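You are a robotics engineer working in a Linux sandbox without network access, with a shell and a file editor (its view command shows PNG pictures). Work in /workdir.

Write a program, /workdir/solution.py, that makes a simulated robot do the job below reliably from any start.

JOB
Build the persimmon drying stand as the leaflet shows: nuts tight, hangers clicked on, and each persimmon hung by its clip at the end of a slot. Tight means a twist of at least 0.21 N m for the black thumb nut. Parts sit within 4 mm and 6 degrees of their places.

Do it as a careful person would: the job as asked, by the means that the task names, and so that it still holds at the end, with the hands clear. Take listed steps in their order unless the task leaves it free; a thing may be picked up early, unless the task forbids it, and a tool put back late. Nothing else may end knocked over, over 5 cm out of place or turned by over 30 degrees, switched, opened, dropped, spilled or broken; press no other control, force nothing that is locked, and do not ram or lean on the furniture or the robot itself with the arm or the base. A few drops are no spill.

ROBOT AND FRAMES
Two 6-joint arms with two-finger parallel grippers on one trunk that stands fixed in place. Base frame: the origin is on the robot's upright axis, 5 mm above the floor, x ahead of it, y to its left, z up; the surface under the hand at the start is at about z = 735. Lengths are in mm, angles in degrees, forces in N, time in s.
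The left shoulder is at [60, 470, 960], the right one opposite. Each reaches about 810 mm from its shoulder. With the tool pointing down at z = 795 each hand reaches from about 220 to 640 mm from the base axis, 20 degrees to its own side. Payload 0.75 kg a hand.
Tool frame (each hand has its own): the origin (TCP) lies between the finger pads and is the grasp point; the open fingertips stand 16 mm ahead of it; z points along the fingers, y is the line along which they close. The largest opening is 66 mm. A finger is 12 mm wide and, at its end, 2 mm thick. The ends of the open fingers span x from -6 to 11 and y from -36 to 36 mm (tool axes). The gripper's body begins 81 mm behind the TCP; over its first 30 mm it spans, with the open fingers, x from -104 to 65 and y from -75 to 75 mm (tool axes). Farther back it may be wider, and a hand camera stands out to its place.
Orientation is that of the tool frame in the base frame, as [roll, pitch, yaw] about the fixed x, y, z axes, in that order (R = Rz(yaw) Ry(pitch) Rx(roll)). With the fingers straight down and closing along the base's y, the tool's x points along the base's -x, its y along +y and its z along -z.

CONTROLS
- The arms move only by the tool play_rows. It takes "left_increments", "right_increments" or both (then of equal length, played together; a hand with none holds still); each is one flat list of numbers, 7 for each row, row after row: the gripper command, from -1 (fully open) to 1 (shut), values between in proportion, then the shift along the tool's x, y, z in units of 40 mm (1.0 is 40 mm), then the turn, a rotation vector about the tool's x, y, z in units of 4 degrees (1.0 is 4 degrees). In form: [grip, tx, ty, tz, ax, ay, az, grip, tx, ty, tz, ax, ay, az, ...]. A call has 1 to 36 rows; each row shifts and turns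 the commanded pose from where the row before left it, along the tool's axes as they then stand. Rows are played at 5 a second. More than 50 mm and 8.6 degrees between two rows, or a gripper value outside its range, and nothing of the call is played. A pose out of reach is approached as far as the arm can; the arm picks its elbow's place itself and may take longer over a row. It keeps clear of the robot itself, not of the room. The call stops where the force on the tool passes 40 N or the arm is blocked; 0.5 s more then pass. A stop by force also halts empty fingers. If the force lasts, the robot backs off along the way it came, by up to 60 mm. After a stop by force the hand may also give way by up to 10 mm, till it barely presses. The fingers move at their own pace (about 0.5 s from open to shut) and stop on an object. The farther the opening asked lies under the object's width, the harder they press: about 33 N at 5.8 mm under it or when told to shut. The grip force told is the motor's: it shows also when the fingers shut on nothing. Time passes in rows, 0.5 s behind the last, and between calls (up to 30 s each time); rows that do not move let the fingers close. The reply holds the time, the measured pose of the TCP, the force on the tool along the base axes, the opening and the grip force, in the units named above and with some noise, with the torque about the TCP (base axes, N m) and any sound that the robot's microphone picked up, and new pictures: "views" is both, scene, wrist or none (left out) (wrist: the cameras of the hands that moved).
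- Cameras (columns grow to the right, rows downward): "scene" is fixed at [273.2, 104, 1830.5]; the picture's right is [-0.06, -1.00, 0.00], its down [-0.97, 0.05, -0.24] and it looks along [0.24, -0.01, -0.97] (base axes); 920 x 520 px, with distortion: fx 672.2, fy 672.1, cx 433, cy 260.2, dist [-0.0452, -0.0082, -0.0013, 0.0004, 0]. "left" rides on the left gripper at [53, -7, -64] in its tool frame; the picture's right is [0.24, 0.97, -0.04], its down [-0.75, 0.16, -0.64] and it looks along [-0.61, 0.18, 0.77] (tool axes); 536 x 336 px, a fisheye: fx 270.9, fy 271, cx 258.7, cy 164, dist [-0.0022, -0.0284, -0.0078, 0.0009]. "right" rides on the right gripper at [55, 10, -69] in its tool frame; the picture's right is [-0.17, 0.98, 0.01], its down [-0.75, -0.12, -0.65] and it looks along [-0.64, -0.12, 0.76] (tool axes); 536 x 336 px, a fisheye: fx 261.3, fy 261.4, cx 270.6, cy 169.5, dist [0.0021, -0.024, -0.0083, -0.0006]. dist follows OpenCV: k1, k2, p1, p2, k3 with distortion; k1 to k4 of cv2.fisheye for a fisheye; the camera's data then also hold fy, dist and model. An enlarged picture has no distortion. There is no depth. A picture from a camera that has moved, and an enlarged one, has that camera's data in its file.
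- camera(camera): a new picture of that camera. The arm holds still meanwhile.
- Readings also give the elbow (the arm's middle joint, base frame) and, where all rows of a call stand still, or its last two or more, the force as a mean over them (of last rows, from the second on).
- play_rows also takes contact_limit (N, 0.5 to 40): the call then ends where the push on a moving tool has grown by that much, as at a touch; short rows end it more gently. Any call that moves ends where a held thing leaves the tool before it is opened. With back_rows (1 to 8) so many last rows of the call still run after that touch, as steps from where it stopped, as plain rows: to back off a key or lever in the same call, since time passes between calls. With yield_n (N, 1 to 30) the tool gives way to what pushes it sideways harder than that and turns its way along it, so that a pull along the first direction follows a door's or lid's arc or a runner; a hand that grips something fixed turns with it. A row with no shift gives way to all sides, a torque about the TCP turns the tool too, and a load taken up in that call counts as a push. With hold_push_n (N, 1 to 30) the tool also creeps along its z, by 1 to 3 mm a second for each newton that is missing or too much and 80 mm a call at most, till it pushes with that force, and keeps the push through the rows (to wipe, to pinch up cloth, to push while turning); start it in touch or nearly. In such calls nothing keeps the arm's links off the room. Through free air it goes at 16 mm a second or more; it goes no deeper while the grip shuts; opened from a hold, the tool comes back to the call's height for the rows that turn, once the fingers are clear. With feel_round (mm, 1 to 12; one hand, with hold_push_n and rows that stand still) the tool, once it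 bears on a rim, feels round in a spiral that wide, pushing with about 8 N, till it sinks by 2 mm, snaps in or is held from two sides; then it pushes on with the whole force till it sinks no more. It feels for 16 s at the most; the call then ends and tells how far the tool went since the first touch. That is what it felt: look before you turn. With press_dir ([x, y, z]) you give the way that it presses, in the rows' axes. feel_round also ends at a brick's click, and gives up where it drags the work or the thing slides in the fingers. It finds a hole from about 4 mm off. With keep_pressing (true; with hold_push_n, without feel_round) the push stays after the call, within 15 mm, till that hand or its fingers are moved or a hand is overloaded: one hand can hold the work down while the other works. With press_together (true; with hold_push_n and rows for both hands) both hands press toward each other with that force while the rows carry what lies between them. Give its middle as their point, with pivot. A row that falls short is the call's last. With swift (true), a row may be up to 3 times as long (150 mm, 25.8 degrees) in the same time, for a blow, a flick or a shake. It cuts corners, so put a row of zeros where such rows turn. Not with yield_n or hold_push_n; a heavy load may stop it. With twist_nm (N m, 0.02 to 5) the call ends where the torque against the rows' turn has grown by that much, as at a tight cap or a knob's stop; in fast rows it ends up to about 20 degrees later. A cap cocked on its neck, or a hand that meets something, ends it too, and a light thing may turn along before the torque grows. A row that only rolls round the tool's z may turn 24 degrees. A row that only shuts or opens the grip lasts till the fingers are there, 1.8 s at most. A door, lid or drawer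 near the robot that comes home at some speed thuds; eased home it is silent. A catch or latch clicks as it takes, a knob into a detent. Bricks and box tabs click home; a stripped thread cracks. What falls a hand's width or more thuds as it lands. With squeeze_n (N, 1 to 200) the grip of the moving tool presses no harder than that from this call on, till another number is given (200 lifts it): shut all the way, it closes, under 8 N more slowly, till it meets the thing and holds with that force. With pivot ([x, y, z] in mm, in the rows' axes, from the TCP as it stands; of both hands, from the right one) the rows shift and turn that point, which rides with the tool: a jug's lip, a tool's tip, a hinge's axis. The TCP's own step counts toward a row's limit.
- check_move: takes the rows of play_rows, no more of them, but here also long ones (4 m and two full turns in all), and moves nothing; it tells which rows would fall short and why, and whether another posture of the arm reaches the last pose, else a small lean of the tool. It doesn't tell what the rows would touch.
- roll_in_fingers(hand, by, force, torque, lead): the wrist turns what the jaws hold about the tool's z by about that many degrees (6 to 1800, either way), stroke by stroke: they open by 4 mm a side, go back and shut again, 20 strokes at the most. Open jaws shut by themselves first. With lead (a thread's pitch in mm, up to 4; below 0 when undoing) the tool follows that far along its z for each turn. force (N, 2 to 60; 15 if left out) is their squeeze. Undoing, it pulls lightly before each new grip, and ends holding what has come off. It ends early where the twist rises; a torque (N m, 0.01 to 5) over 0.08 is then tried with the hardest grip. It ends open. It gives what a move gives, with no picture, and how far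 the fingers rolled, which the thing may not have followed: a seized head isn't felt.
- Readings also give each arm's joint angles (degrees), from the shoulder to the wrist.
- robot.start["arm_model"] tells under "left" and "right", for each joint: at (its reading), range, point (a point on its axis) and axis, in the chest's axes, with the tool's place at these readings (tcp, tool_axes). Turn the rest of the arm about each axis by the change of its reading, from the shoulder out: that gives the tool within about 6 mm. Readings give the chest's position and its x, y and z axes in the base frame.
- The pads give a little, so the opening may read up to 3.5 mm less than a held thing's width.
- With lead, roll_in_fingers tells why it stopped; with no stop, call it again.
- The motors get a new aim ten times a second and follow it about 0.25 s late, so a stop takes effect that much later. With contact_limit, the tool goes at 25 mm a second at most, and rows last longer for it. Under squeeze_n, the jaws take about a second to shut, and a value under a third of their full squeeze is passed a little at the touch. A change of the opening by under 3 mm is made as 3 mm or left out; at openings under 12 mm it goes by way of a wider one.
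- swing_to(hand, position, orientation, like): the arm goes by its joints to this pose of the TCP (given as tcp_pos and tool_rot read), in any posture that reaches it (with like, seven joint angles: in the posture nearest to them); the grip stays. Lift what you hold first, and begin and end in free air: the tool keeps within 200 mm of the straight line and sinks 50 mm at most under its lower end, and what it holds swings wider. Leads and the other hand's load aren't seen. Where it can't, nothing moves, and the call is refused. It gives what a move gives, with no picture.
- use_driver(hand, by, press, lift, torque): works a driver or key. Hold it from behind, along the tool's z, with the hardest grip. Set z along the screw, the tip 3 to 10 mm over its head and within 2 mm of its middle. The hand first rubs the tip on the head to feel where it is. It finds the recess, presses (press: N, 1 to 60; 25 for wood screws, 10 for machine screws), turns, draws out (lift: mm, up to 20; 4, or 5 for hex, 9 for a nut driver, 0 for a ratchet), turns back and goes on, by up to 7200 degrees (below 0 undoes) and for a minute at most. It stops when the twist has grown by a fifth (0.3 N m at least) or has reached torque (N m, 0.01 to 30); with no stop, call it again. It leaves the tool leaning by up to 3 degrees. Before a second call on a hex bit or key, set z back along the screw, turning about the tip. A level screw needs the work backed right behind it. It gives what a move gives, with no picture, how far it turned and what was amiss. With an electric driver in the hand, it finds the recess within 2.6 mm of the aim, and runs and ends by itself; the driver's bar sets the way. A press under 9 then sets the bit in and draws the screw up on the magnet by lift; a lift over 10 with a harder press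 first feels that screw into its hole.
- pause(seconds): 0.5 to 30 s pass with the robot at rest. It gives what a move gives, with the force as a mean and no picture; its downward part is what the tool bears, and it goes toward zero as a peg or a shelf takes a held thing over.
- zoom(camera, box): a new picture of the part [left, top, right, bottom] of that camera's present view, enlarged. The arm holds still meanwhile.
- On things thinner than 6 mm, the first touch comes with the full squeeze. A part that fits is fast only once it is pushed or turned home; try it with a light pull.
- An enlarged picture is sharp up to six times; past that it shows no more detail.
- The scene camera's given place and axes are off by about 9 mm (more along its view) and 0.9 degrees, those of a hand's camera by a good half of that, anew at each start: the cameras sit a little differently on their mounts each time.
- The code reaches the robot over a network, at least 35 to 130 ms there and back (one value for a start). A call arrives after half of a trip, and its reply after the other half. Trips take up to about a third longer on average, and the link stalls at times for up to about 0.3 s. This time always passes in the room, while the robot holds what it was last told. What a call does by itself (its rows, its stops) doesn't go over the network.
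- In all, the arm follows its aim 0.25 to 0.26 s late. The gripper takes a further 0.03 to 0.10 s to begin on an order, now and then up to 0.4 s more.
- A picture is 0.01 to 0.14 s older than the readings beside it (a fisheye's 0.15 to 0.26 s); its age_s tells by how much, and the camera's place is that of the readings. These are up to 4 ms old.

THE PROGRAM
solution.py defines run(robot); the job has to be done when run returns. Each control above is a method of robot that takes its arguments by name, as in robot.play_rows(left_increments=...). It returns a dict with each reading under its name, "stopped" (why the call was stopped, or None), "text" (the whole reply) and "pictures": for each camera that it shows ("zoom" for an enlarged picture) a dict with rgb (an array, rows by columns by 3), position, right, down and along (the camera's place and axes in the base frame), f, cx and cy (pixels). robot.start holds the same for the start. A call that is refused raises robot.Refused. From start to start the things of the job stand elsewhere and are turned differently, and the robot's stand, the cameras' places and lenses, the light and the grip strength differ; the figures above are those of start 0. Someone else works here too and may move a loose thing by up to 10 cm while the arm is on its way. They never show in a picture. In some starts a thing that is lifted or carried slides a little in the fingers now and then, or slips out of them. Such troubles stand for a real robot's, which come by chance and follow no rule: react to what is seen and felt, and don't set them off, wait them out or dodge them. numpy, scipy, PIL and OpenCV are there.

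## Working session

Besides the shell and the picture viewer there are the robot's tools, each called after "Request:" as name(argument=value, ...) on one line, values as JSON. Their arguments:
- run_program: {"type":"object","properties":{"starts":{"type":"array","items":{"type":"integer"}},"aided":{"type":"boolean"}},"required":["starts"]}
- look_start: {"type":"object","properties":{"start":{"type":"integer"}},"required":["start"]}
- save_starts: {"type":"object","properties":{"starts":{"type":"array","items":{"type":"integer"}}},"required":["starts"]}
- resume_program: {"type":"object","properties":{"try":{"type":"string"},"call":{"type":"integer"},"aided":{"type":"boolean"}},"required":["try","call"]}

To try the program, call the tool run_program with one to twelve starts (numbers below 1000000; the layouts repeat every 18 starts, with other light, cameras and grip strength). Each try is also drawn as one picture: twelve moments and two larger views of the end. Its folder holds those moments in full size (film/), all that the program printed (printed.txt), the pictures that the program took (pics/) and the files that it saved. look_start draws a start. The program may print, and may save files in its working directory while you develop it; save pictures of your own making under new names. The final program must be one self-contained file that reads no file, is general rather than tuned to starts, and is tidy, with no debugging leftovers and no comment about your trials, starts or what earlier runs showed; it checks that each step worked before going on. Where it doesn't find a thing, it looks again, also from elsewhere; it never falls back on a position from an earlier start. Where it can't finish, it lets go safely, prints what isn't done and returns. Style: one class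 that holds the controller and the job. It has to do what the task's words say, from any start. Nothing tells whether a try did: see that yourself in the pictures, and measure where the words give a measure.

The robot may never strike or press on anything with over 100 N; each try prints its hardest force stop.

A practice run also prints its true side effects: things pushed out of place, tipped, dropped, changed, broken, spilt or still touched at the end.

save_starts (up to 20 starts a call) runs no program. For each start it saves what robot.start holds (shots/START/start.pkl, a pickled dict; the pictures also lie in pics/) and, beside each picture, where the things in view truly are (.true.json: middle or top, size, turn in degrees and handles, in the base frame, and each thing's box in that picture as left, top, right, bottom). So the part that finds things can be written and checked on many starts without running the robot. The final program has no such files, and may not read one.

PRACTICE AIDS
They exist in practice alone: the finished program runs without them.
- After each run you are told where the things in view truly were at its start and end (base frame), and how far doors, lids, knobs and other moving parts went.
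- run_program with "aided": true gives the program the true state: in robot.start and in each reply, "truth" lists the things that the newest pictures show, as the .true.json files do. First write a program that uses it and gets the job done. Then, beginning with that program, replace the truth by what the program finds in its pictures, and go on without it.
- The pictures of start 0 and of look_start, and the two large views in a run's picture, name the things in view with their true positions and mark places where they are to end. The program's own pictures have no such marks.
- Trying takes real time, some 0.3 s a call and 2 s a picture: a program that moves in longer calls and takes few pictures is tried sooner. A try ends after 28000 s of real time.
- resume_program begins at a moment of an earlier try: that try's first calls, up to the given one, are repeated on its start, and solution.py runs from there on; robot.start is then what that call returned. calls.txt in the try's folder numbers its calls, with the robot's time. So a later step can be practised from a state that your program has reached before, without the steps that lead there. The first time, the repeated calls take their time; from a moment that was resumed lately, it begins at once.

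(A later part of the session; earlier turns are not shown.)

View /workdir/tmp/a.jpg

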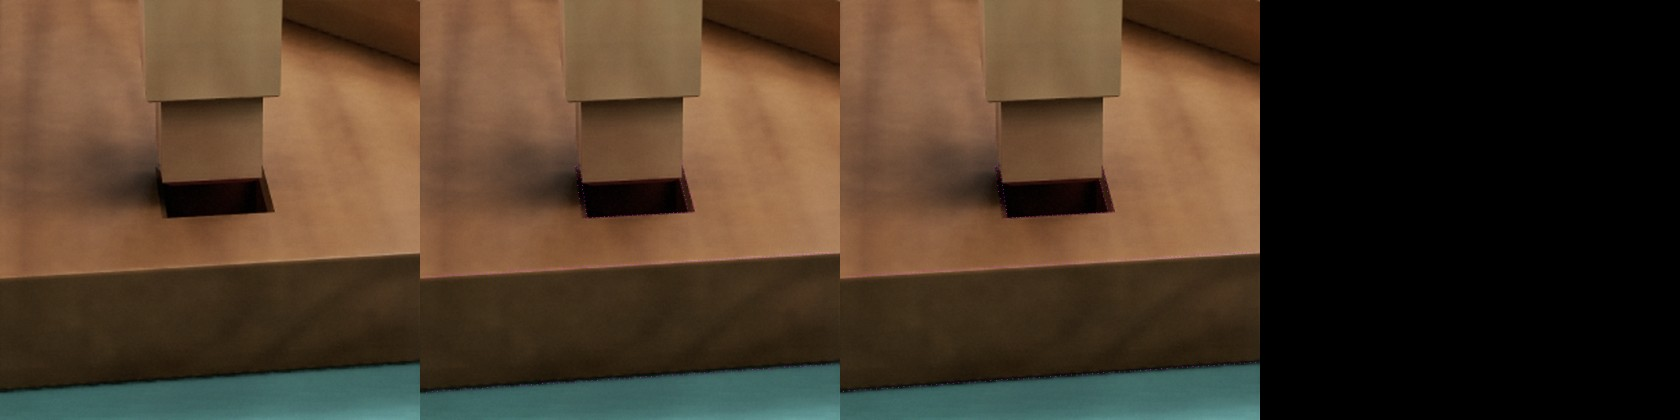

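```bash
cd /workdir && ls && wc -l src/*.py solution.py && cat src/*.py | diff - solution.py && echo same && cat tools/ed.py
```

```text
dev
pics
runs
shots
solution.py
solution_candidate1.py
solution_candidate2.py
src
src_bak1
src_bak2
src_bak3
src_bak4
src_bak5
src_bak6
start0
tmp
tools
   177 src/10_geo.py
   135 src/20_shapes.py
   160 src/30_vision.py
   251 src/40_state.py
   325 src/50_seeing.py
   210 src/60_moving.py
   290 src/70_handling.py
   121 src/80_job.py
   228 src/85_steps.py
     2 src/90_run.py
  1899 solution.py
  3798 total
same
"""Tiny editing helpers for src/*.py"""
import glob,re
def _files(): return sorted(glob.glob('/workdir/src/*.py'))
def rep(a,b):
    hits=[f for f in _files() if a in open(f).read()]
    assert len(hits)==1 and open(hits[0]).read().count(a)==1,('match',a[:60],hits)
    s=open(hits[0]).read(); open(hits[0],'w').write(s.replace(a,b))
def fn(text,name=None):
    """replace the function/method with that name by text ('' deletes)"""
    text=text.strip('\n'); name=name or re.search(r'def (\w+)',text).group(1); n=0
    for f in _files():
        L=open(f).read().split('\n')
        for i,l in enumerate(L):
            m=re.match(r'( {0,4})def %s\('%name,l)
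            if m:
                ind=len(m.group(1)); j=i+1
                while j<len(L) and (not L[j].strip() or len(L[j])-len(L[j].lstrip())>ind): j+=1
                if text:
                    while not L[j-1].strip(): j-=1
                L[i:j]=text.split('\n') if text else ([] if j<len(L) else ['']); open(f,'w').write('\n'.join(L)); n+=1; break
    assert n==1,(name,n)
```

```bash
cd /workdir && cat src/50_seeing.py
```

```text
    # ---- seeing

    def snap(self, camera, points, margin=10.0):
        """An enlarged picture of these points, in a list that is empty if they are out of view."""
        lens = self.lenses[camera]
        size = np.array(lens['rgb'].shape[1::-1])
        points = carry(inverse(self.where(camera + ' camera')), np.atleast_2d(points))
        points = points[in_view(lens, points) & (unit(points)[:, 2] > 0.7)]
        if not len(points):
            return []
        pixels = project(lens, points)
        border = np.clip(margin * lens['f'] / np.linalg.norm(points, axis=1, keepdims=True), 12, 45)
        low, high = (pixels - border).min(0), (pixels + border).max(0)
        grow = np.maximum(size[1] / 5 - (high - low), 0) / 2
        corners = [int(v) for v in (*np.maximum(low - grow, 0), *np.minimum(high + grow, size - 1))]
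        picture = dict(self.robot.zoom(camera=camera, box=corners)['pictures']['zoom'])
        picture.update(camera=camera + ' camera', joints=dict(self.joints), table=self.hues[camera],
                       openings={hand: self.opening(hand) for hand in SIDE},
                       light=max(np.percentile(picture['rgb'][::4, ::4].max(-1), 80), 90))
        self.drift(self.joints)
        return [picture]

    def measure(self, names, picture, root, within, shrink):
        """Yields the marks of each body: how the whitened state moves them, the edges near them and their weights."""
        joints, scenery = picture['joints'], self.scenery(picture)
        camera, sway = self.where(picture['camera'], joints), self.twists(picture['camera'], joints)
        for name in names:
            for solids, T in self.bodies([name], picture):
                marks = outline(picture, solids, inverse(camera) @ T, scenery, most=100 + 200 // len(names))
                points, count = marks['points'], len(marks['points'])
                if count < 12:
                    continue
                depth, density = points[:, 2:], picture['f'] / points[:, 2]
                slope = np.column_stack([marks['across'], -(marks['across'] * points[:, :2] / depth).sum(1)])
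                slope, points = density[:, None] * slope @ camera[:3, :3].T, carry(camera, points)
                slopes = np.hstack([slope, np.cross(points, slope)]) @ (self.twists(name, joints) - sway)
                slopes[:, 0] = (slope * (points - T[:3, 3])).sum(1) / self.scale * (name not in SIDE)
                slopes = slopes @ root
                faceted = (marks['sides'] == ORANGE).any(1) & (marks['sides'] != WHITE).all(1)
                noise = np.maximum(0.7, (0.2 if name in SIDE else 0.35 + 0.45 * faceted) * density)
                span = np.percentile(np.minimum(3 * np.linalg.norm(slopes, axis=1), within * density), 80)
                span = max(min(span, 130) * shrink, 4 * np.median(noise))
                where, strength = edges_near(picture, marks, span)
                yield dict(slopes=slopes, where=where, strength=strength, weight=np.full(count, min(0.3, 25 / count)),
                           wide=np.maximum(span / 3, noise), narrow=np.maximum(span / 12 * (shrink > 0), noise),
                           border=marks['sides'][:, 0] != marks['sides'][:, 1])

    def fit(self, names, pictures, within=80.0, least=0.5, head_start=0.0):
        """Fits the edges of parts or fingers to pictures, and updates the filter if they fit. Gives how well, or 0."""
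        memory = self.remember()
        root = np.linalg.cholesky(self.covariance + 1e-10 * np.eye(len(self.covariance)))
        moved = head_start / np.diag(root)
        for shrink in (1, 0.35, 0.12, 0) if within > 5 else (1, 0.4, 0):
            found = [m for picture in pictures for m in self.measure(names, picture, root, within, shrink)]
            if not found:
                self.recall(memory)
                return 0
            m = {key: np.concatenate([one[key] for one in found]) for key in found[0]}
            effect = m['slopes'] * (np.sqrt(m['weight']) / m['narrow'])[:, None]
            sizes, axes = np.linalg.eigh(effect.T @ effect)
            axes = axes[:, sizes >= min(0.003, sizes[-1])]
            starts = self.random.normal(size=(30 if shrink == 1 and within > 5 else 1, axes.shape[1]))
            starts[0] = moved @ axes
            state, information, met = match_edges(m['slopes'] @ axes, m['where'] + (m['slopes'] @ moved)[:, None],
                                                  m['strength'], m['weight'], m['wide'], m['narrow'], starts)
            self.correct(root @ (axes @ state - moved))
            moved = axes @ state
        weight = m['weight'] * np.where(m['border'], 1, 0.2)
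        quality = met @ weight / (weight.sum() + 0.5)
        if quality < least or moved @ moved > 30 + len(state):
            self.recall(memory)
            return 0
        gained = root @ axes
        self.covariance -= gained @ (np.eye(len(state)) - np.linalg.inv(information)) @ gained.T
        self.covariance = (self.covariance + self.covariance.T) / 2
        return quality

    def follow(self, name, pictures):
        """Fits a part that most likely is where it was, but may have slid. Gives how well, or 0.

        A long loose part may have slid far along itself, and a held one far down. After setbacks a fainter fit will do.
        """
        held = self.parent[name] in SIDE
        loose = name not in self.fitted.values() and self.parent[name] in ('table', 'sole')[:1 + (name == 'beam')]
        slides = np.outer((0, -16, -32) if held else 0, UP)
        if loose and np.ptp(SKINS[kind_of(name)][:, 0]) > 100:
            slides = np.outer((0, -33, 33, -66, 66, -99, 99), X)
        memory, best = self.remember(), self.fit([name], pictures, least=np.interp(self.setbacks, (1, 4), (0.45, 0.3)))
        for slide in slides:
            if best > (0.7 if held and slide.any() else 0.86):
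                break
            kept = self.remember()
            self.recall(memory)
            self.local[name] = self.local[name] @ pose(slide)
            self.doubt(name if loose else self.root(name), SLIP if held else JOLT)
            if quality := self.fit([name], pictures, least=max(best + 0.06, 0.6)):
                best = quality
            else:
                self.recall(kept)
        return best

    def view(self, picture):
        """From the base frame to that of a picture's camera."""
        return inverse(self.where(picture['camera'], picture['joints']))

    def in_sight(self, name, picture):
        """Whether most of a part would show in a picture."""
        T = self.view(picture) @ self.sized(self.where(name))
        points = carry(T, some_of(SKINS[kind_of(name)], 80))
        own, first = (cast(bodies, unit(points))[0] for bodies in ([(SHAPES[kind_of(name)], T)], self.scenery(picture)))
        return np.mean(in_view(picture, points) & (first > np.minimum(own, np.linalg.norm(points, axis=1)) - 3)) > 0.6

    def coloured(self, kind, pictures, points):
        """Round which points the pictures have a kind's colour, and for each picture which of the points it shows."""
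        body, views = SHAPES[kind][0], [(picture, carry(self.view(picture), points)) for picture in pictures]
        ring = 0.42 * np.ptp(body['corners'], axis=0).min() * np.array([[turn(a * UP) @ X] for a in (0, 120, 240)])
        shown = np.array([in_view(*view) for view in views])
        like = np.median([likeness(picture, colours_at(picture, project(picture, there + ring), 2), body['material'])
                          for picture, there in views], axis=1)
        likely = (shown * like).sum(0) > 0.25 * shown.sum(0)
        for row, (picture, there) in zip(shown, views):
            row &= likely
            row[row] = cast(self.scenery(picture), unit(there[row]))[0] > np.linalg.norm(there[row], axis=1)
        return (shown * like).sum(0) > 0.6 * shown.sum(0), shown

    def candidates(self, kind, pictures, area, attitudes):
        """Poses within an area of the table at which a kind's outline shows in the pictures, the likeliest first."""
        solids, extent = SHAPES[kind], np.ptp(SKINS[kind], axis=0)
        views, found = [self.view(picture) for picture in pictures], []
        for attitude in attitudes:
            reach = max(3.0, 0.04 * (np.abs(attitude[:2, :3]) @ extent).max())
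            base = self.sized(self.where('table') @ attitude)
            grid = np.array(list(product(*(np.arange(a, b, 1.7 * reach) for a, b in area.T), [0.0])))
            core = carry(base, solids[0]['middle'])
            if attitude is not attitudes[0] and carry(attitude, self.scale * SKINS[kind])[:, 2].min() > 10:
                on_sole = np.abs(carry(inverse(self.where('sole')), grid + core)) < self.scale * SKINS['sole'].max(0)
                grid = grid[on_sole[:, :2].all(1)]
            if not len(grid):
                continue
            coloured, shown = self.coloured(kind, pictures, grid + core)
            grid, shown = grid[coloured], shown[:, coloured]
            tiles, period = np.floor(grid / (20 * reach)), PERIOD[kind] if tilt_of(attitude) < 1 else 360
            for tile in np.unique(tiles, axis=0):
                spots, shows = grid[(tiles == tile).all(1)], shown[:, (tiles == tile).all(1)]
                middle = spots.mean(0)
                worth = [row.mean()**2 * picture['f'] / np.linalg.norm(carry(view, middle + core))
                         for row, picture, view in zip(shows, pictures, views)]
                for yaw in range(0, period, 9 if extent.max() > 100 else 18):
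                    turned = flat_pose(0, 0, 0, yaw) @ base
                    score, count = np.zeros(len(spots)), 20
                    for i in np.argsort(worth)[-min(4, np.count_nonzero(worth)):]:
                        picture, view = pictures[i], views[i]
                        marks = outline(picture, solids, view @ shifted(turned, middle), most=70)
                        border = (marks['sides'] == AIR).any(1)
                        if border.sum() < 8:
                            continue
                        there = marks['points'][border, None] + (spots - middle) @ view[:3, :3].T
                        step = reach * picture['f'] / there[..., 2].mean()
                        pixels, across = project(picture, there), step * marks['across'][border, None]
                        before, after = (colours_at(picture, pixels + s * across, step / 2) for s in (-1, 1))
                        seen = in_view(picture, there) & shows[i]
                        fitting = fitness(picture, before, after, marks['sides'][border])
                        score += (seen * contrast(before, after)**3 * fitting).sum(0)
                        count += seen.sum(0)
                    score /= count
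                    found += [(score[i], flat_pose(*spots[i], yaw) @ attitude) for i in np.argsort(-score)[:8]]
        found.sort(key=lambda item: -item[0])
        chosen = []
        for score, T in found:
            if score > 0.25 and len(chosen) < 30 * len(attitudes) and all(
                    gap(T, other)[0] > 12 or abs(tilt_of(T) - tilt_of(other)) > 1 for other in chosen):
                chosen.append(T)
        return [T for T in chosen if self.is_vacant(kind, self.where('table') @ T)]

    def resting(self, kind, roll, height=0.0):
        """The pose of a part that lies at a height over the origin, rolled about its x axis."""
        R = turn(roll * X)
        middle, low = R @ SHAPES[kind][0]['middle'], (SKINS[kind] @ R[2]).min()
        return pose(self.scale * np.array([*-middle[:2], height - low]), R)

    def search(self, names, pictures, area=WORK_AREA, guesses=(), fallen=False):
        """Looks in the pictures for parts of one kind, laid out or fallen on the table or the stand. Tells if it found all."""
        kind, names, rated = kind_of(names[0]), list(names), []
        attitudes, length = [flat_pose(0, 0, self.scale * SOLE_TOP * (kind == 'post'))], np.ptp(SKINS[kind][:, 0])
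        spreads, least = [(ON_TABLE * max(4.0, 0.03 * length), 0)], 0.6 if fallen and kind == 'persimmon' else 0.5
        if fallen and kind in ROLLS:
            levels = 1 + len(self.known('sole')) * (1 + (('post', 1) in self.fitted))
            heights = (0, SOLE_TOP, STAND_TOP - BEAM_TOP * (kind == 'beam'))[:levels]
            attitudes += [self.resting(kind, *how) for how in product((0, *ROLLS[kind]), heights)][1:]
            spreads.append((np.array([5, 5, 6, 9, 9, 6]), 0.05))

        def rate(starts):
            for start, (spread, handicap) in product(starts, spreads):
                memory = self.remember()
                self.put(names[0], 'table', start, spread)
                if quality := self.fit(names[:1], pictures, least=least + handicap):
                    found = self.local[names[0]]
                    rated.append((quality - handicap - 0.06 * (kind == 'beam' and tilt_of(found) > 45), found, spread))
                self.recall(memory)
            rated.sort(key=lambda item: -item[0])

        rate([inverse(self.where('table')) @ T for T in guesses if self.is_vacant(kind, T)])
        rate(self.candidates(kind, pictures, area, attitudes)[:3 + 2 * len(names) + len(attitudes)])
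        if fallen and rated:
            spot = flat_pose(*carry(self.sized(rated[0][1]), SHAPES[kind][0]['middle'])[:2], 0, yaw_of(rated[0][1]))
            rate([spot @ pose(slide * length * X) @ upright for slide in (-0.08, 0, 0.08) for upright in attitudes[:2]])
        for _, T, spread in rated:
            place = self.where('table') @ T
            borne = self.room(self.obstacles(), carry(self.sized(place), SKINS[kind])) < 7
            if names and borne and self.is_vacant(kind, place):
                self.put(names[0], 'table', T, spread)
                if self.fit(names[:1], pictures):
                    names.pop(0)
                else:
                    del self.parent[names[0]]
        return not names

    def is_vacant(self, kind, T):
        """Whether a part could be at a pose for the others that are known; only the posts reach into their block."""
        core = SHAPES[kind][0]['middle']
        others = [name for name in self.known() if {kind, kind_of(name)} != {'post', 'block'}]
        return distance([PLINTH, *self.bodies(others)], carry(self.sized(T), core + 0.6 * (SKINS[kind] - core))) > 0

    def overview(self):
        """Pictures of the whole work area by the scene camera."""
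        xs, ys = np.linspace(*WORK_AREA[:, 0], 3), np.linspace(*WORK_AREA[:, 1], 4)
        areas = [WORK_AREA] + [np.array([xs[i:i + 2], ys[j:j + 2]]).T for i, j in product(range(2), range(3))]
        return [picture for area in areas
                for picture in self.snap('scene', list(product(*np.linspace(*area, 9).T, [TABLE_HEIGHT])), 50)]

    def survey(self):
        """Finds all parts, and calibrates cameras and arms on them."""
        for hand in SIDE:
            self.anchor(hand)
            self.swing(hand, [self.parking(hand)])
        overview = self.overview()
        self.put('scene camera', None, self.local['scene camera'], [1, 1, 1, 0.1, 0.1, 0.1])
        self.put('table', None, self.local['table'])
        self.search_missing(overview)
        self.doubt_everything()
        left, right = (self.calibrate(hand) for hand in SIDE)
        self.fit(self.known(), overview[:1], least=0.3)
        self.sort_out(overview + left + right)
        if not all(self.bears_out(self.known(), pictures) for pictures in (left, right)):
            raise RuntimeError('the pictures do not agree with each other')
        self.fitted['survey',] = None
        self.refresh()

    def calibrate(self, hand):
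        """Finds the errors of an arm and its camera from pictures of its fingers and of the parts, and gives these."""
        side, tips, views = SIDE[hand], [], []
        for x, y, height, heading, lean, bank in SURVEY:
            T = pose((x, side * y, TABLE_HEIGHT + height), tool_axes(side * heading, lean, side * bank))
            self.swing(hand, [backward(hand, T)])
            if len(tips) < 2:
                tips += self.snap(hand, carry(self.where(hand), [(0, -33, 8), (0, 33, 8)]), 20)
            views += self.snap(hand, list(product(*np.linspace(*WORK_AREA, 20).T, [TABLE_HEIGHT])))
        self.swing(hand, [self.parking(hand)])
        self.fit([hand], tips + views, least=0.4)
        for picture in views:
            self.drift(picture['joints'])
            self.fit(self.known(), [picture])
        return tips + views

    def bears_out(self, names, pictures):
        """Whether pictures show parts where they are taken to be."""
        memory = self.remember()
        quality = self.fit(names, pictures, within=3)
        self.recall(memory)
        return quality > 0

    def search_missing(self, pictures):
        for kind in COUNT:
            missing = [name for name in self.parts if kind_of(name) == kind and name not in self.parent]
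            seats = [self.seat(block, x, 0, SOLE_TOP) for block in self.known('block') for x in (-32, 32) if kind == 'post']
            if missing:
                self.search(missing, pictures, guesses=seats)

    def sort_out(self, pictures):
        """Fits everything afresh to all pictures at once, and replaces the finds that they don't bear out."""
        self.doubt_everything()
        head_start = self.corrections.copy()
        for name in [*self.parts, *SIDE]:
            head_start[self.slot[name]] = 0
        self.fit([*self.known(), *SIDE], pictures, within=5, head_start=head_start)
        self.covariance *= 4
        for name in self.known():
            if not self.bears_out([name], pictures):
                self.forget(name)
        self.search_missing(pictures)

    def refresh(self):
        """Sees whether all loose things still are where they were, and finds again those that are not."""
        hands = [hand for hand in SIDE if not self.load(hand)]
        for hand in hands:
            self.park(hand)
        pictures = self.overview()
        fast = set(self.fitted.values()) - ({'sole'} if ('nut', -1) in self.fitted else {'sole', 'beam'})
        for name in self.parts:
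            loose = name in self.known() and self.parent[name] not in SIDE and name not in fast
            if loose and self.in_sight(name, pictures[0]) and not self.follow(name, pictures):
                self.forget(name)
                if name == 'beam':
                    self.fitted.pop(('beam',), None)
            if name not in self.parent:
                self.find(name, pictures, hands)

    def find(self, name, overview, hands):
        """Looks for a lost part from close by, first under where it was last, and then all over the table."""
        last = self.last_seen.get(name, flat_pose(*HOME, TABLE_HEIGHT))
        guesses = [shifted(last, -fall * UP) for fall in range(0, 60, 12) if last[2, 3] - fall > TABLE_HEIGHT + 10]
        guesses += [self.place(*step) for step in self.pending()[:1] if step[0] == kind_of(name) != 'sole']
        sweep = sorted(product((290, 480, 650), range(-440, 441, 220)), key=lambda xy: np.linalg.norm(xy - last[:2, 3]))
        for spot in np.array([last[:2, 3], *sweep]) + self.random.uniform(-25, 25, 2):
            area, pictures = np.clip([spot - 125, spot + 125], *WORK_AREA), []
            points = np.array(list(product(*np.linspace(*area, 5).T, [TABLE_HEIGHT + 30])))
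            for hand in sorted(hands, key=lambda hand: -SIDE[hand] * spot[1]):
                if self.watch(hand, points, 60.0, self.random.uniform(15, 45)):
                    pictures += self.snap(hand, np.vstack([points, carry(last, SKINS[kind_of(name)])]), 40)
            pictures += [picture for picture in overview if in_view(picture, carry(self.view(picture), points)).mean() > 0.3]
            if self.search([name], pictures, area, guesses, fallen=True):
                self.face(name, yaw_of(last))
                return
            guesses = []
```

```bash
cd /workdir && cat src/60_moving.py
```

```text
    # ---- moving

    def opening(self, hand):
        return self.reply[hand + '_opening']

    def note(self, reply):
        self.reply = reply
        self.clicked |= any(sound in str(reply.get('heard')) for sound in ('snap', 'click'))
        self.joints = {hand: backward(hand, read_pose(reply, hand)) for hand in SIDE}

    def play(self, aims, swiftest=8.3, **options):
        """Commands a list of joint angles for each given hand, one for each row."""
        paths = {hand: [forward(hand, self.aim[hand])] for hand in aims}
        for row in zip(*aims.values()):
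            steps = [(path, path[-1], forward(hand, q)) for (hand, path), q in zip(paths.items(), row)]
            count = 1 + int(max(max(np.divide(gap(A, B), (48, swiftest))) for _, A, B in steps))
            for path, A, B in steps:
                path += [blend(A, B, (i + 1) / count) for i in range(count)]
        rows = {hand: [[self.jaws[hand], *D[:3, 3] / 40, *turn_of(D) / 4] for D in np.linalg.solve(path[:-1], path[1:])]
                for hand, path in paths.items()}
        for first in range(0, max(map(len, rows.values())), 36):
            self.note(self.robot.play_rows(**options, **{hand + '_increments': np.ravel(rows[hand][first:first + 36]).tolist()
                                                         for hand in aims}))
            if self.reply['stopped']:
                self.aim.update({hand: self.joints[hand] for hand in aims})
                raise RuntimeError(f"the arm was stopped: {self.reply['stopped']}")
        self.aim.update({hand: aims[hand][-1] for hand in aims})

    def anchor(self, hand):
        """Rows count from the last command; this makes it a known one, at which the arm rests."""
        aim = self.joints[hand] + self.slack[hand].mean(0) * burden(hand, self.joints[hand])
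        T = forward(hand, aim)
        orientation = Rotation.from_matrix(T[:3, :3]).as_euler('xyz', degrees=True).tolist()
        with suppress(self.robot.Refused):
            self.note(self.robot.swing_to(hand=hand, position=T[:3, 3].tolist(), orientation=orientation,
                                          like=self.reply[hand + '_joint angles']))
            self.aim[hand] = aim

    def lag(self, hand, q):
        return np.choose(self.sense[hand], self.slack[hand]) * burden(hand, q)

    def learn(self, hand, moved):
        """Notes how far the joints that have just moved freely stay behind their command."""
        q = self.joints[hand]
        error = (self.aim[hand] - q - self.lag(hand, q)) / burden(hand, q)
        self.slack[hand][self.sense[hand], range(6)] += moved * np.clip(error, -1, 1) * [0.1, 0.35, 0.15, 0.05, 0.05, 0.05]

    def lead(self, hand, path):
        """Commands that take the joints along a path in spite of their friction; each catches up before it turns back."""
        turns = np.asarray(path) - self.joints[hand]
        first = turns[(np.abs(turns) > STIR).argmax(0), range(6)]
        self.sense[hand] = np.where(np.abs(first) > STIR, first > 0, self.sense[hand])
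        q, behind = self.joints[hand], 0
        aims = [q + self.lag(hand, q)]
        for following in path:
            moving = (np.abs(following - q) > STIR + behind) | ((following > q) == self.sense[hand])
            behind = 0.45 * (behind + moving * np.abs(following - q))
            self.sense[hand], q = np.where(moving, following > q, self.sense[hand]), np.where(moving, following, q)
            aims.append(q + self.lag(hand, q))
        return aims

    def swing(self, hand, stations, pace=34.0):
        """Goes by the joints through stations, starting and ending softly, and comes to rest."""
        stations = np.array([self.joints[hand], *stations])
        fine = np.concatenate([stations[:1]] + [np.linspace(a, b, 2 + int(np.abs(b - a).max() / 4))[1:]
                                                for a, b in zip(stations, stations[1:])])
        poses = [forward(hand, q) for q in fine]
        rows = np.cumsum([0] + [max(np.divide(gap(A, B), (pace, pace / 5.5))) + 1e-6 for A, B in zip(poses, poses[1:])])
        count = int(rows[-1]) + 4
        speed = np.minimum(np.minimum(np.arange(count) + 0.5, count - 0.5 - np.arange(count)) / 3, 1)
        progress = np.cumsum(speed) / speed.sum() * rows[-1]
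        aims = self.lead(hand, np.column_stack([np.interp(progress, rows, angles) for angles in fine.T]))
        self.play({hand: aims + aims[-1:] * 2})
        self.learn(hand, np.abs(aims[-1] - aims[-4]) > 3 * STIR)

    def parking(self, hand):
        return backward(hand, pose((145, 280 * SIDE[hand], TABLE_HEIGHT + 290), tool_axes(-65 * SIDE[hand])))

    def glide(self, hand, T, pace=14.0):
        """Goes straight to a pose."""
        stations = [self.angles(hand, blend(self.where(hand), T, t)) for t in (0.25, 0.5, 0.75, 1)]
        self.swing(hand, np.clip(stations, *STOPS), pace)

    def miss(self, hand, T, keys):
        """How far points that ride with the hand are from where a pose of the hand would put them."""
        return carry(T, keys) - carry(self.where(hand), keys)

    def nudge(self, hand, T, keys):
        """One small step toward a pose, caring most for some points of the tool and sparing the sticky shoulder."""
        q, care = self.joints[hand], np.array([1, 1, 0.6]) / np.sqrt(len(keys))
        slopes = [jacobian(hand, q, point) for point in carry(forward(hand, q), keys)]
        rows = [care[:, None] * J[:3] for J in slopes] + [0.5 * slopes[0][3:]]
        errors = [*(care * self.miss(hand, T, keys)), 0.5 * turn_of(T @ inverse(self.where(hand))), np.zeros(6)]
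        for reluctance in (0.5, 50):
            damping = np.diag([0.3, reluctance, 0.3, 0.1, 0.1, 0.1])
            step = 0.85 * np.linalg.lstsq(np.vstack(rows + [damping]), np.concatenate(errors), rcond=None)[0]
            if (step[1] > 0) == self.sense[hand][1] or abs(step[1]) > 0.35:
                break
        lag = self.lag(hand, q)
        self.sense[hand] = np.where(np.abs(step) > STIR, step > 0, self.sense[hand])
        self.play({hand: [self.aim[hand] + step + REVERSAL * (self.lag(hand, q) - lag)]})
        self.learn(hand, (self.joints[hand] - q) * (2 * self.sense[hand] - 1) > STIR)

    def settle(self, hand, T, keys=(PAD,), tolerance=1.0):
        for _ in range(8):
            if np.linalg.norm(self.miss(hand, T, keys), axis=1).max() < tolerance:
                return
            self.nudge(hand, T, keys)

    def creep(self, hand, T, keys, back=UP, tolerance=0.7):
        """Comes to a pose from one side in small steps, starting over from a little way back till it arrives in line."""
        for attempt in range(30):
            miss = self.miss(hand, T, keys)
            left = -(miss @ back).mean()
            if left < 0.8 and np.linalg.norm(np.cross(miss, back), axis=1).max() < tolerance * (1 + attempt / 20):
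                return
            self.nudge(hand, shifted(T, (5 if left < -0.8 else left - np.clip(left / 2, 0.5, 4)) * back), keys)

    def push(self, hand, T, most, wiggle=0.0, least=0.0, deepest=4.0):
        """Sinks to a pose, pressing harder while it is held up, with a force between least and most at the end.

        Gives how far above the pose it stops. Where a firm push gets beyond it, the load has slid up in the fingers.
        """
        self.sense[hand] = (self.angles(hand, shifted(T, -UP)) > self.angles(hand, T)).astype(int)
        lag = np.where([0, 1, 1, 0, 1, 0], self.lag(hand, self.joints[hand]), self.slack[hand].mean(0))
        self.clicked = False
        force, step, left = 0.0, 2.5, self.where(hand)[2, 3] - T[2, 3]
        for _ in range(40):
            height, q = left, self.angles(hand, shifted(T, max(left - step, min(left - 1.5, -1)) * UP))
            shakes = [turn(a * UP) @ X * wiggle for a in range(0, 360, 60) if wiggle and force > 4 and left > 2]
            self.play({hand: [q + lag + give(hand, q, shake - force * UP) for shake in (*shakes, 0)]})
            left = self.where(hand)[2, 3] - T[2, 3]
            stalled = height - left < 0.5
            if left < -deepest or self.clicked or stalled and force >= (least if left < 1.5 else most):
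                break
            force = min(force + 3, most) if stalled else max(force - 2 * max(height - left - step, 0), 0)
            step = np.clip(1.5 * (height - left), 2, 5)
        self.play({hand: [self.joints[hand] + lag]})
        load, slid = self.load(hand), T[2, 3] - self.where(hand)[2, 3]
        if least and slid > 2:
            self.local[load] = shifted(self.local[load], slid * self.where(hand)[2, :3])
        return left

    def roll(self, hand, angle, pace=15.0):
        """Turns the wrist alone. Gives the twist with which the tool then bears on what it holds."""
        aims = self.aim[hand] + np.outer(np.linspace(0, angle, int(abs(angle) / pace) + 2)[1:], np.eye(6)[5])
        self.sense[hand][5] = angle > 0
        self.play({hand: aims}, swiftest=24)
        return self.reply[hand + '_wrist_torque'][2]

    def set_jaws(self, hand, opening, squeeze=200):
        self.jaws[hand] = float(np.clip(1 - opening / 33, -1, 1))
        self.play({hand: [self.aim[hand]] * 3}, squeeze_n=squeeze)

    def load(self, hand):
        return next((name for name in self.known() if self.parent[name] == hand), None)

    def arm(self, hand):
        return [*self.bodies([hand]), (PALM + BRACKET, self.where(hand)), *self.limbs(hand, self.joints)]

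    def obstacles(self, without=()):
        """The robot's plinth and the parts."""
        return [PLINTH, *self.bodies([name for name in self.known() if name not in without])]

    def room(self, obstacles, points, far=30.0):
        return min(distance(obstacles, points, far), points[:, 2].min() - self.where('table')[2, 3])

    def raised(self, hand, q, height, reach):
        """The posture with the hand at least that high over the table, drawn in to that reach and to the arm's length."""
        T = forward(hand, q)
        T[2, 3] = max(T[2, 3], TABLE_HEIGHT + height)
        wrist = T[:3, 3] - LINKS[4, 0] * T[:3, 2] - SHOULDER[hand]
        T[:2, 3] -= max(np.linalg.norm(wrist[:2]) - min(np.sqrt(598**2 - wrist[2]**2), reach), 0) * unit(wrist[:2])
        return np.clip(backward(hand, T), *LIMITS)

    def travel(self, hand, goal):
        """Goes to a posture, its load level, on the lowest of some arches that clears the parts and shuns the other arm."""
        load, start = self.load(hand), self.joints[hand]
        points, obstacles, other = hull_of(self.opening(hand)), self.obstacles([load]), self.arm(OTHER[hand])
        if load:
            points = np.concatenate([points, carry(self.sized(self.local[load]), SKINS[kind_of(load)])])

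        def room_at(q):
            there = carry(self.where(hand, {hand: q}), points)
            return min(self.room(obstacles, there), distance(other, there) - 20)

        ends = [(forward(hand, q), room_at(q)) for q in (start, goal)]
        lowest = 150 * (gap(ends[0][0], ends[1][0])[0] > 80)
        best, chosen = -np.inf, None
        for reach, (first, second) in product((np.inf, 290), sorted(product((lowest, 210, 280, 340), repeat=2), key=sum)):
            stations = [start, self.raised(hand, start, first, reach), self.raised(hand, goal, second, reach), goal]
            way = [q for a, b in zip(stations, stations[1:]) for q in np.linspace(a, b, 2 + int(np.abs(b - a).max() / 2.5))[1:]]
            if load:
                way = [levelled(hand, q, up) for q, up in zip(way, np.linspace(*(T[2, :3] for T, _ in ends), len(way)))]
            spare = np.inf
            for q in way:
                wanted = min(25, *(room - 1 + 0.15 * gap(forward(hand, q), T)[0] for T, room in ends))
                spare = min(spare, room_at(q) - wanted)
                if spare < best:
                    break
            if spare > best:
                best, chosen = spare, way
            if best > 0:
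                break
        self.swing(hand, chosen, 26.0 if load else 36.0)

    def park(self, hand):
        if gap(forward(hand, self.joints[hand]), forward(hand, self.parking(hand)))[0] > 25:
            self.travel(hand, self.parking(hand))
```

```bash
cd /workdir && cat src/70_handling.py
```

```text
    # ---- handling parts

    def look(self, names, cameras, focus=None, margin=8.0):
        """Takes pictures of the first part, or of some points, and fits all the parts. Gives those that fit.

        Where the first one doesn't, the other cameras are asked too.
        """
        focus = self.point(names[0], SKINS[kind_of(names[0])]) if focus is None else focus
        pictures, seen = [], False
        for group in (cameras, [camera for camera in (*SIDE, 'scene') if camera not in cameras]):
            if group and not seen:
                pictures += [picture for camera in group for picture in self.snap(camera, focus, margin)]
                seen = bool(self.follow(names[0], pictures))
        return names[:seen] + [name for name in names[1:] if self.follow(name, pictures)]

    def watch(self, hand, points, berth=45.0, slant=75.0):
        """Takes a hand to where its camera sees some points between its open fingers, at about that slant, if it can."""
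        points = np.atleast_2d(points)
        target, eye = points.mean(0), self.local[hand + ' camera'][:3, 3]
        obstacles, hull, options = [BACKDROP, *self.obstacles(), *self.arm(OTHER[hand])], hull_of(66), []
        for skew, lean, reach in product(range(-150, 151, 15), (-30, -15, 0, 15, 25, 35), (200, 240, 280, 330, 400)):
            R = tool_axes(heading_of(target - SHOULDER[hand]) + skew, lean)
            T = pose(target - R @ (eye - reach * unit(eye)), R)
            cost = strain(self.angles(hand, T)) + abs(lean + 40 - slant) / 25 + (skew / 150)**4 + self.dislike(T)
            options.append((cost + abs(reach - 1.3 * np.ptp(points, axis=0).max()) / 200, len(options), T))
        best, chosen = np.inf, None
        for cost, _, T in sorted(options):
            if cost < best and self.room(obstacles, carry(T, hull), berth) >= berth:
                camera = carry(T, eye)
                hits = cast([(solids, shifted(S, -camera)) for solids, S in obstacles], unit(points - camera))[0]
                cost += 10 * np.mean(hits < np.linalg.norm(points - camera, axis=1) - 20)
                if cost < best:
                    best, chosen = cost, T
        if chosen is not None:
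            self.set_jaws(hand, 66)
            self.travel(hand, self.angles(hand, chosen))
        return chosen is not None

    def effort(self, hand, tools, shift):
        """How awkward it is for a hand to take poses, to back out of them and to shift them; endless where it can't."""
        lean, bank = np.degrees(np.arccos(np.clip(-tools[..., 2, 2], -1, 1))), np.abs(tools[..., 2, 1])
        lowest = (tools[..., 2, :3] @ HAND_CORNERS.T).min(-1) + tools[..., 2, 3]
        fair = (lean < 73) & (bank < 0.6) & (lowest > self.where('table')[2, 3] + 0.6)
        fair &= (lean > 4) | (np.linalg.norm(tools[..., :2, 3] - SHOULDER[hand][:2], axis=-1) < PLUMB_REACH)
        total = np.where(fair, (lean / 55)**2 + 12 * bank**2 + self.dislike(tools), np.inf)
        for before, after in ((pose(), pose()), (pose(), BACK_OFF), (pose(shift), pose())):
            fair = np.isfinite(total)
            total[fair] += strain(self.angles(hand, before @ tools[fair] @ after))
        return total

    def ways(self, kind):
        return grips(kind, round(self.scale, 2))

    def crowding(self, obstacles, T, width):
        """How narrowly a hand that opens round a part clears other things on its way to a pose; endless if it doesn't."""
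        fingers = self.room(obstacles, carry(T, hull_of(min(width + self.gape, 66))[len(PALM_SKIN):]))
        palm = self.room(obstacles, carry(T, PALM_WAKE)) if fingers > 0.5 else 0
        return np.inf if palm < 0.4 * self.gape else 3 / (fingers + 1) + 8 * ramp(palm, 28, 0)**2

    def dislike(self, tools):
        """After setbacks some orientations of the tool count for less, so that a step is tried in other ways."""
        return 0.4 * min(self.setbacks, 3) * (3 - (tools[..., :3, :3] * self.whim).sum((-2, -1)))

    def plan(self, name, goals, entry, handicaps=None):
        """The best hand, grip, width and last tool pose that take a part to a goal by way of a shift from it, or None.

        Goals with handicaps are stopovers to choose from; a goal without is final and needs a proper grip.
        """
        kind, obstacles, options = kind_of(name), self.obstacles([name]), []
        holder = self.parent[name] if self.parent[name] in SIDE else None
        if holder:
            tools, widths, costs = inverse(self.local[name])[None], [self.opening(holder)], np.zeros(1)
        else:
            tools, widths, costs = self.ways(kind)
        if handicaps is None:
            costs, handicaps = np.where([self.is_proper(kind, tool) for tool in tools], costs, np.inf), np.zeros(1)
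        starts, goals = self.where(name) @ tools, np.reshape(goals, (-1, 1, 4, 4)) @ twins(kind)
        for hand in [holder] if holder else SIDE:
            first = costs if holder else costs + 0.3 * self.effort(hand, starts, LIFT)
            for j in () if holder else np.flatnonzero(np.isfinite(first)):
                first[j] += self.crowding(obstacles, starts[j], widths[j])
            choices = np.flatnonzero(np.isfinite(handicaps)), np.arange(goals.shape[1]), np.flatnonzero(np.isfinite(first))
            sizes = [len(choice) for choice in choices]
            if min(sizes):
                sample = self.random.choice(np.prod(sizes), min(np.prod(sizes), 100000), replace=False)
                i, twin, j = (choice[index] for choice, index in zip(choices, np.unravel_index(sample, sizes)))
                ends = goals[i, twin] @ tools[j]
                roll = self.angles(hand, ends)[:, 5] - self.angles(hand, starts)[j, 5]
                total = first[j] + 0.7 * self.effort(hand, ends, entry) + handicaps[i]
                total += (roll / (150 if kind == 'persimmon' else 300))**4
                options += [(total[k], hand, j[k], ends[k]) for k in np.flatnonzero(np.isfinite(total))]
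        best, chosen = np.inf, None
        for total, hand, j, end in sorted(options, key=lambda option: option[0])[:2000]:
            if total > best - 0.8:
                break
            total += self.crowding(obstacles, end, widths[j])
            if total < best:
                best, chosen = total, (hand, tools[j], widths[j], end)
        return chosen

    def is_proper(self, kind, grip):
        """A nut has to lie on the axis of the wrist that turns it; hangers go by their knobs, persimmons by their clips."""
        (x, y, z), lean = carry(grip, PAD * UP) / self.scale, 180 - tilt_of(grip)
        return {'nut': lean < 3.5 and np.hypot(x, y) < 2.2 and 5.5 < z < 14,
                'hanger': lean < 47 and z > PLATE_TOP,
                'persimmon': z > HEAD_LOW}.get(kind, True)

    def grasp(self, name, hand, grip, width):
        """Closes a hand on a part."""
        self.park(OTHER[hand])
        self.set_jaws(hand, width + max(self.gape, 8))
        self.travel(hand, self.angles(hand, self.where(name) @ grip @ BACK_OFF))
        self.doubt(name, 1.5 * ON_TABLE)
        if not self.look([name], [hand, 'scene'] if name == 'beam' else [hand]):
            self.forget(name)
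            raise RuntimeError(f'the {name} is not where it was')
        T = self.where(name) @ grip
        if gap(self.where(hand), T @ BACK_OFF)[0] > 8:
            self.glide(hand, T @ BACK_OFF)
        if self.gape < GAPE:
            self.glide(hand, T @ pose(-24 * UP))
            self.creep(hand, T @ pose(-5 * UP), [PAD], -T[:3, 2], 1.5)
        else:
            self.glide(hand, T @ pose(-5 * UP))
        self.settle(hand, T)
        self.set_jaws(hand, 0, (CLIP_SQUEEZE if width < 30 else FRUIT_SQUEEZE) if kind_of(name) == 'persimmon' else 200)
        if not -5 < self.opening(hand) - width < 3:
            self.let_go(hand, width)
            self.forget(name)
            raise RuntimeError(f'the fingers did not close on the {name}')
        held = inverse(self.where(hand)) @ self.where(name)
        held[1, 3] -= (held @ grip)[1, 3]
        self.put(name, hand, held, 1.0)
        self.fumbles, self.gape = 0, GAPE

    def check_load(self, hand, *others):
        """Sees how the part sits in the hand, and where other parts in the same view are."""
        name = self.load(hand)
        self.doubt(name, IN_HAND)
        if self.opening(hand) < 6 or name not in self.look([name, *others], [hand]):
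            raise RuntimeError(f'the {name} has slipped')

    def find_load(self, hand):
        """Looks for a part that may have swung far round or slid far down in the fingers. Tells if it was found."""
        name, pad, rated = self.load(hand), carry(self.where(hand), PAD), []
        around = pad + 70 * np.vstack([np.eye(3), -np.eye(3)])
        self.watch(OTHER[hand], pad - 15 * UP, 90.0)
        pictures = [picture for camera in (*SIDE, 'scene') for picture in self.snap(camera, around)]
        memory = self.remember()
        slips = [pose(PAD, turn(angle * Y)) @ pose(-PAD) for angle in sorted(range(-100, 101, 20), key=abs)]
        for slip in slips + [pose(-fall * self.where(hand)[2, :3]) for fall in (12, 24, 36, 48)]:
            self.put(name, hand, slip @ self.local[name], 1.0)
            self.doubt(name, SLIP)
            rated.append((self.fit([name], pictures), -len(rated), self.remember()))
            self.recall(memory)
        self.recall(max(rated)[-1])
        return max(rated)[0] > 0

    def let_go(self, hand, width):
        self.set_jaws(hand, width + GAPE)
        self.glide(hand, self.where(hand) @ BACK_OFF)

    def release(self, hand, parent, *others):
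        """Leaves the held part where it is, as a piece of its parent, and sees that it stays there."""
        name = self.load(hand)
        self.put(name, parent, inverse(self.where(parent)) @ self.where(name), 1.8)
        self.way_out[hand] = 60 * UP
        self.let_go(hand, self.opening(hand))
        self.doubt('sole', ON_TABLE)
        if name not in self.look([name, *others], [*SIDE, 'scene']):
            self.forget(name)
            raise RuntimeError(f'the {name} has not stayed where it was put')

    def nearest(self, name, goal):
        """Of the poses at a goal that look alike, the one nearest to a part's own."""
        off = yaw_of(inverse(goal) @ self.where(name))
        return goal @ flat_pose(0, 0, 0, off - wrap(off, PERIOD[kind_of(name)]))

    def tool_for(self, hand, goal):
        """The pose of the hand that puts its part at a goal."""
        name = self.load(hand)
        return self.nearest(name, goal) @ inverse(self.local[name])

    def carry_over(self, name, plan, entry):
        """Picks a part up and takes it to the way into its goal, unless it shifts in the fingers. Tells if it got there."""
        hand, grip, width, end = plan
        if self.load(hand) != name:
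            self.grasp(name, hand, grip, width)
            self.glide(hand, shifted(self.where(hand), LIFT), 8.0)
            self.check_load(hand)
            if np.greater(gap(self.local[name] @ grip @ pose(PAD), pose(PAD)), (6, 8)).any():
                return False
        self.park(OTHER[hand])
        self.travel(hand, np.clip(self.angles(hand, shifted(end @ inverse(self.local[name] @ grip), entry)), *STOPS))
        return True

    def set_down(self, name, choices, parent='table'):
        """Moves a part to the best of some places, given in batches with handicaps. One that is held awry may drop a little."""
        places, handicaps = map(np.concatenate, zip(*choices))
        for _ in range(PATIENCE):
            falls = (0, 3, 12) if self.parent[name] in SIDE else (0,)
            plan = next(filter(None, (self.plan(name, shifted(places, fall * UP), LIFT, handicaps) for fall in falls)), None)
            if not plan:
                break
            if self.carry_over(name, plan, LIFT):
                hand, grip, _, end = plan
                self.check_load(hand)
                T = self.tool_for(hand, end @ inverse(grip))
                if gap(T, end)[1] < 10:
                    self.glide(hand, shifted(T, 6.5 * UP))
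                    self.settle(hand, shifted(T, 0.5 * UP), tolerance=1.3)
                    self.release(hand, parent)
                    return
        if self.parent[name] not in SIDE:
            self.forget(name)
        self.gape = max(self.gape - 6, 4)
        raise RuntimeError(f'the {name} cannot be moved')

    def lay_on_sole(self, name, point):
        self.set_down(name, [([self.seat('sole', *point)], [0])], 'sole')

    def others(self, name):
        """Points all over the other parts."""
        return np.vstack([self.point(other, SKINS[kind_of(other)]) for other in self.known() if other != name])

    def spots(self, name, roll=0, reserved=()):
        """Free places on the table for a part that is rolled by that much, and handicaps for crowded and far ones."""
        kind, draws = kind_of(name), self.random.uniform((260, -505, 0, 0), (625, 505, 0, 360), (4000, 4))
        places = self.where('table') @ np.array([flat_pose(*draw) for draw in draws]) @ self.resting(kind, roll)
        rim = self.scale * some_of(SKINS[kind], 80) @ places[:, :2, :3].transpose(0, 2, 1) + places[:, None, :2, 3]
        room = KDTree(np.vstack([self.others(name), *reserved, FENCE])[:, :2]).query(rim, distance_upper_bound=80)[0].min(1)
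        way = np.linalg.norm(places[:, :2, 3] - self.where(name)[:2, 3], axis=1)
        free = np.flatnonzero(room > 16)[:700]
        return places[free], (60 / (room + 1) + way / 200 + roll / 15)[free]

    def bring_nearer(self, name, goal, entry, tried):
        """Takes a part to the next stopover on its easiest way to a goal, from grip to grip and from hand to hand."""
        kind, others = kind_of(name), KDTree(self.others(name))
        rolls = [roll for roll in RESTS[kind] if roll < tilt_of(self.where(name)) + 50] or RESTS[kind]
        places, handicaps = map(np.concatenate, zip(*(self.spots(name, roll, tried) for roll in rolls)))
        tools, widths, costs = self.ways(kind)
        ends, obstacles = goal @ twins(kind)[:, None] @ tools, self.obstacles([name])
        last = np.array([self.effort(hand, ends, entry) for hand in SIDE])
        holding = np.where([self.is_proper(kind, tool) for tool in tools], last.min(1), np.inf)
        for i, j in np.argwhere(np.isfinite(holding)):
            holding[i, j] += self.crowding(obstacles, ends[last[i, :, j].argmin(), j], widths[j])
        touching = np.array([[self.effort(hand, place @ tools, LIFT) for hand in SIDE] for place in places])
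        for place, efforts in zip(places, touching):
            fair = np.isfinite(efforts).any(0)
            palms = carry(place, tools[fair, :3] @ (0, 0, -110, 1))
            efforts[:, fair] += 20 * ramp(others.query(palms, distance_upper_bound=105)[0], 105, 65)
        for _ in range(4):
            onward = handicaps + STOPOVER + (touching + costs + holding).min((1, 2))
            holding = np.minimum(holding, (touching + onward[:, None, None]).min(0))
        self.set_down(name, [(places, onward)])

    def make_room(self, name):
        """Sets aside a small part that lies so near to this one that it may keep the fingers off."""
        points = self.point(name, SKINS[kind_of(name)])
        for other in (*self.known('hanger'), *self.known('persimmon'), *self.known('nut')):
            if other != name and self.parent[other] == 'table' and distance(self.bodies([other]), points) < 15:
                self.set_down(other, [self.spots(other)])
                return

    def within_reach(self, kind, goal, entry, spoken_for=()):
        """A loose part of a kind, and the plan that takes it to a goal. One that is held or has fallen comes first."""
        tried = []
        while len(tried) < 7:
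            loose = [name for name in self.known(kind) if name not in (*self.fitted.values(), *spoken_for)]
            loose.sort(key=lambda name: (self.parent[name] not in SIDE, gap(self.where(name), goal)[0]))
            loose = [name for name in loose if self.parent[name] in SIDE or tilt_of(self.where(name)) > 15][:1] or loose
            if not loose:
                raise RuntimeError(f'no {kind} is to be seen')
            for name in loose:
                if plan := self.plan(name, goal, entry):
                    return name, plan
            if self.setbacks % 3 == 2 and self.parent[loose[0]] not in SIDE:
                self.make_room(loose[0])
            tried.append(self.point(loose[0], SKINS[kind]))
            self.bring_nearer(loose[0], goal, entry, tried)
        raise RuntimeError(f'no {kind} can be brought to its place')

    def fetch(self, step, entry):
        """Brings a loose part to the place of a step, shifted by entry. Gives the part and the hand that holds it."""
        for _ in range(PATIENCE):
            name, plan = self.within_reach(step[0], self.place(*step), entry)
            if self.carry_over(name, plan, entry):
                return name, plan[0]
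        raise RuntimeError(f'the {name} keeps shifting in the fingers')
```

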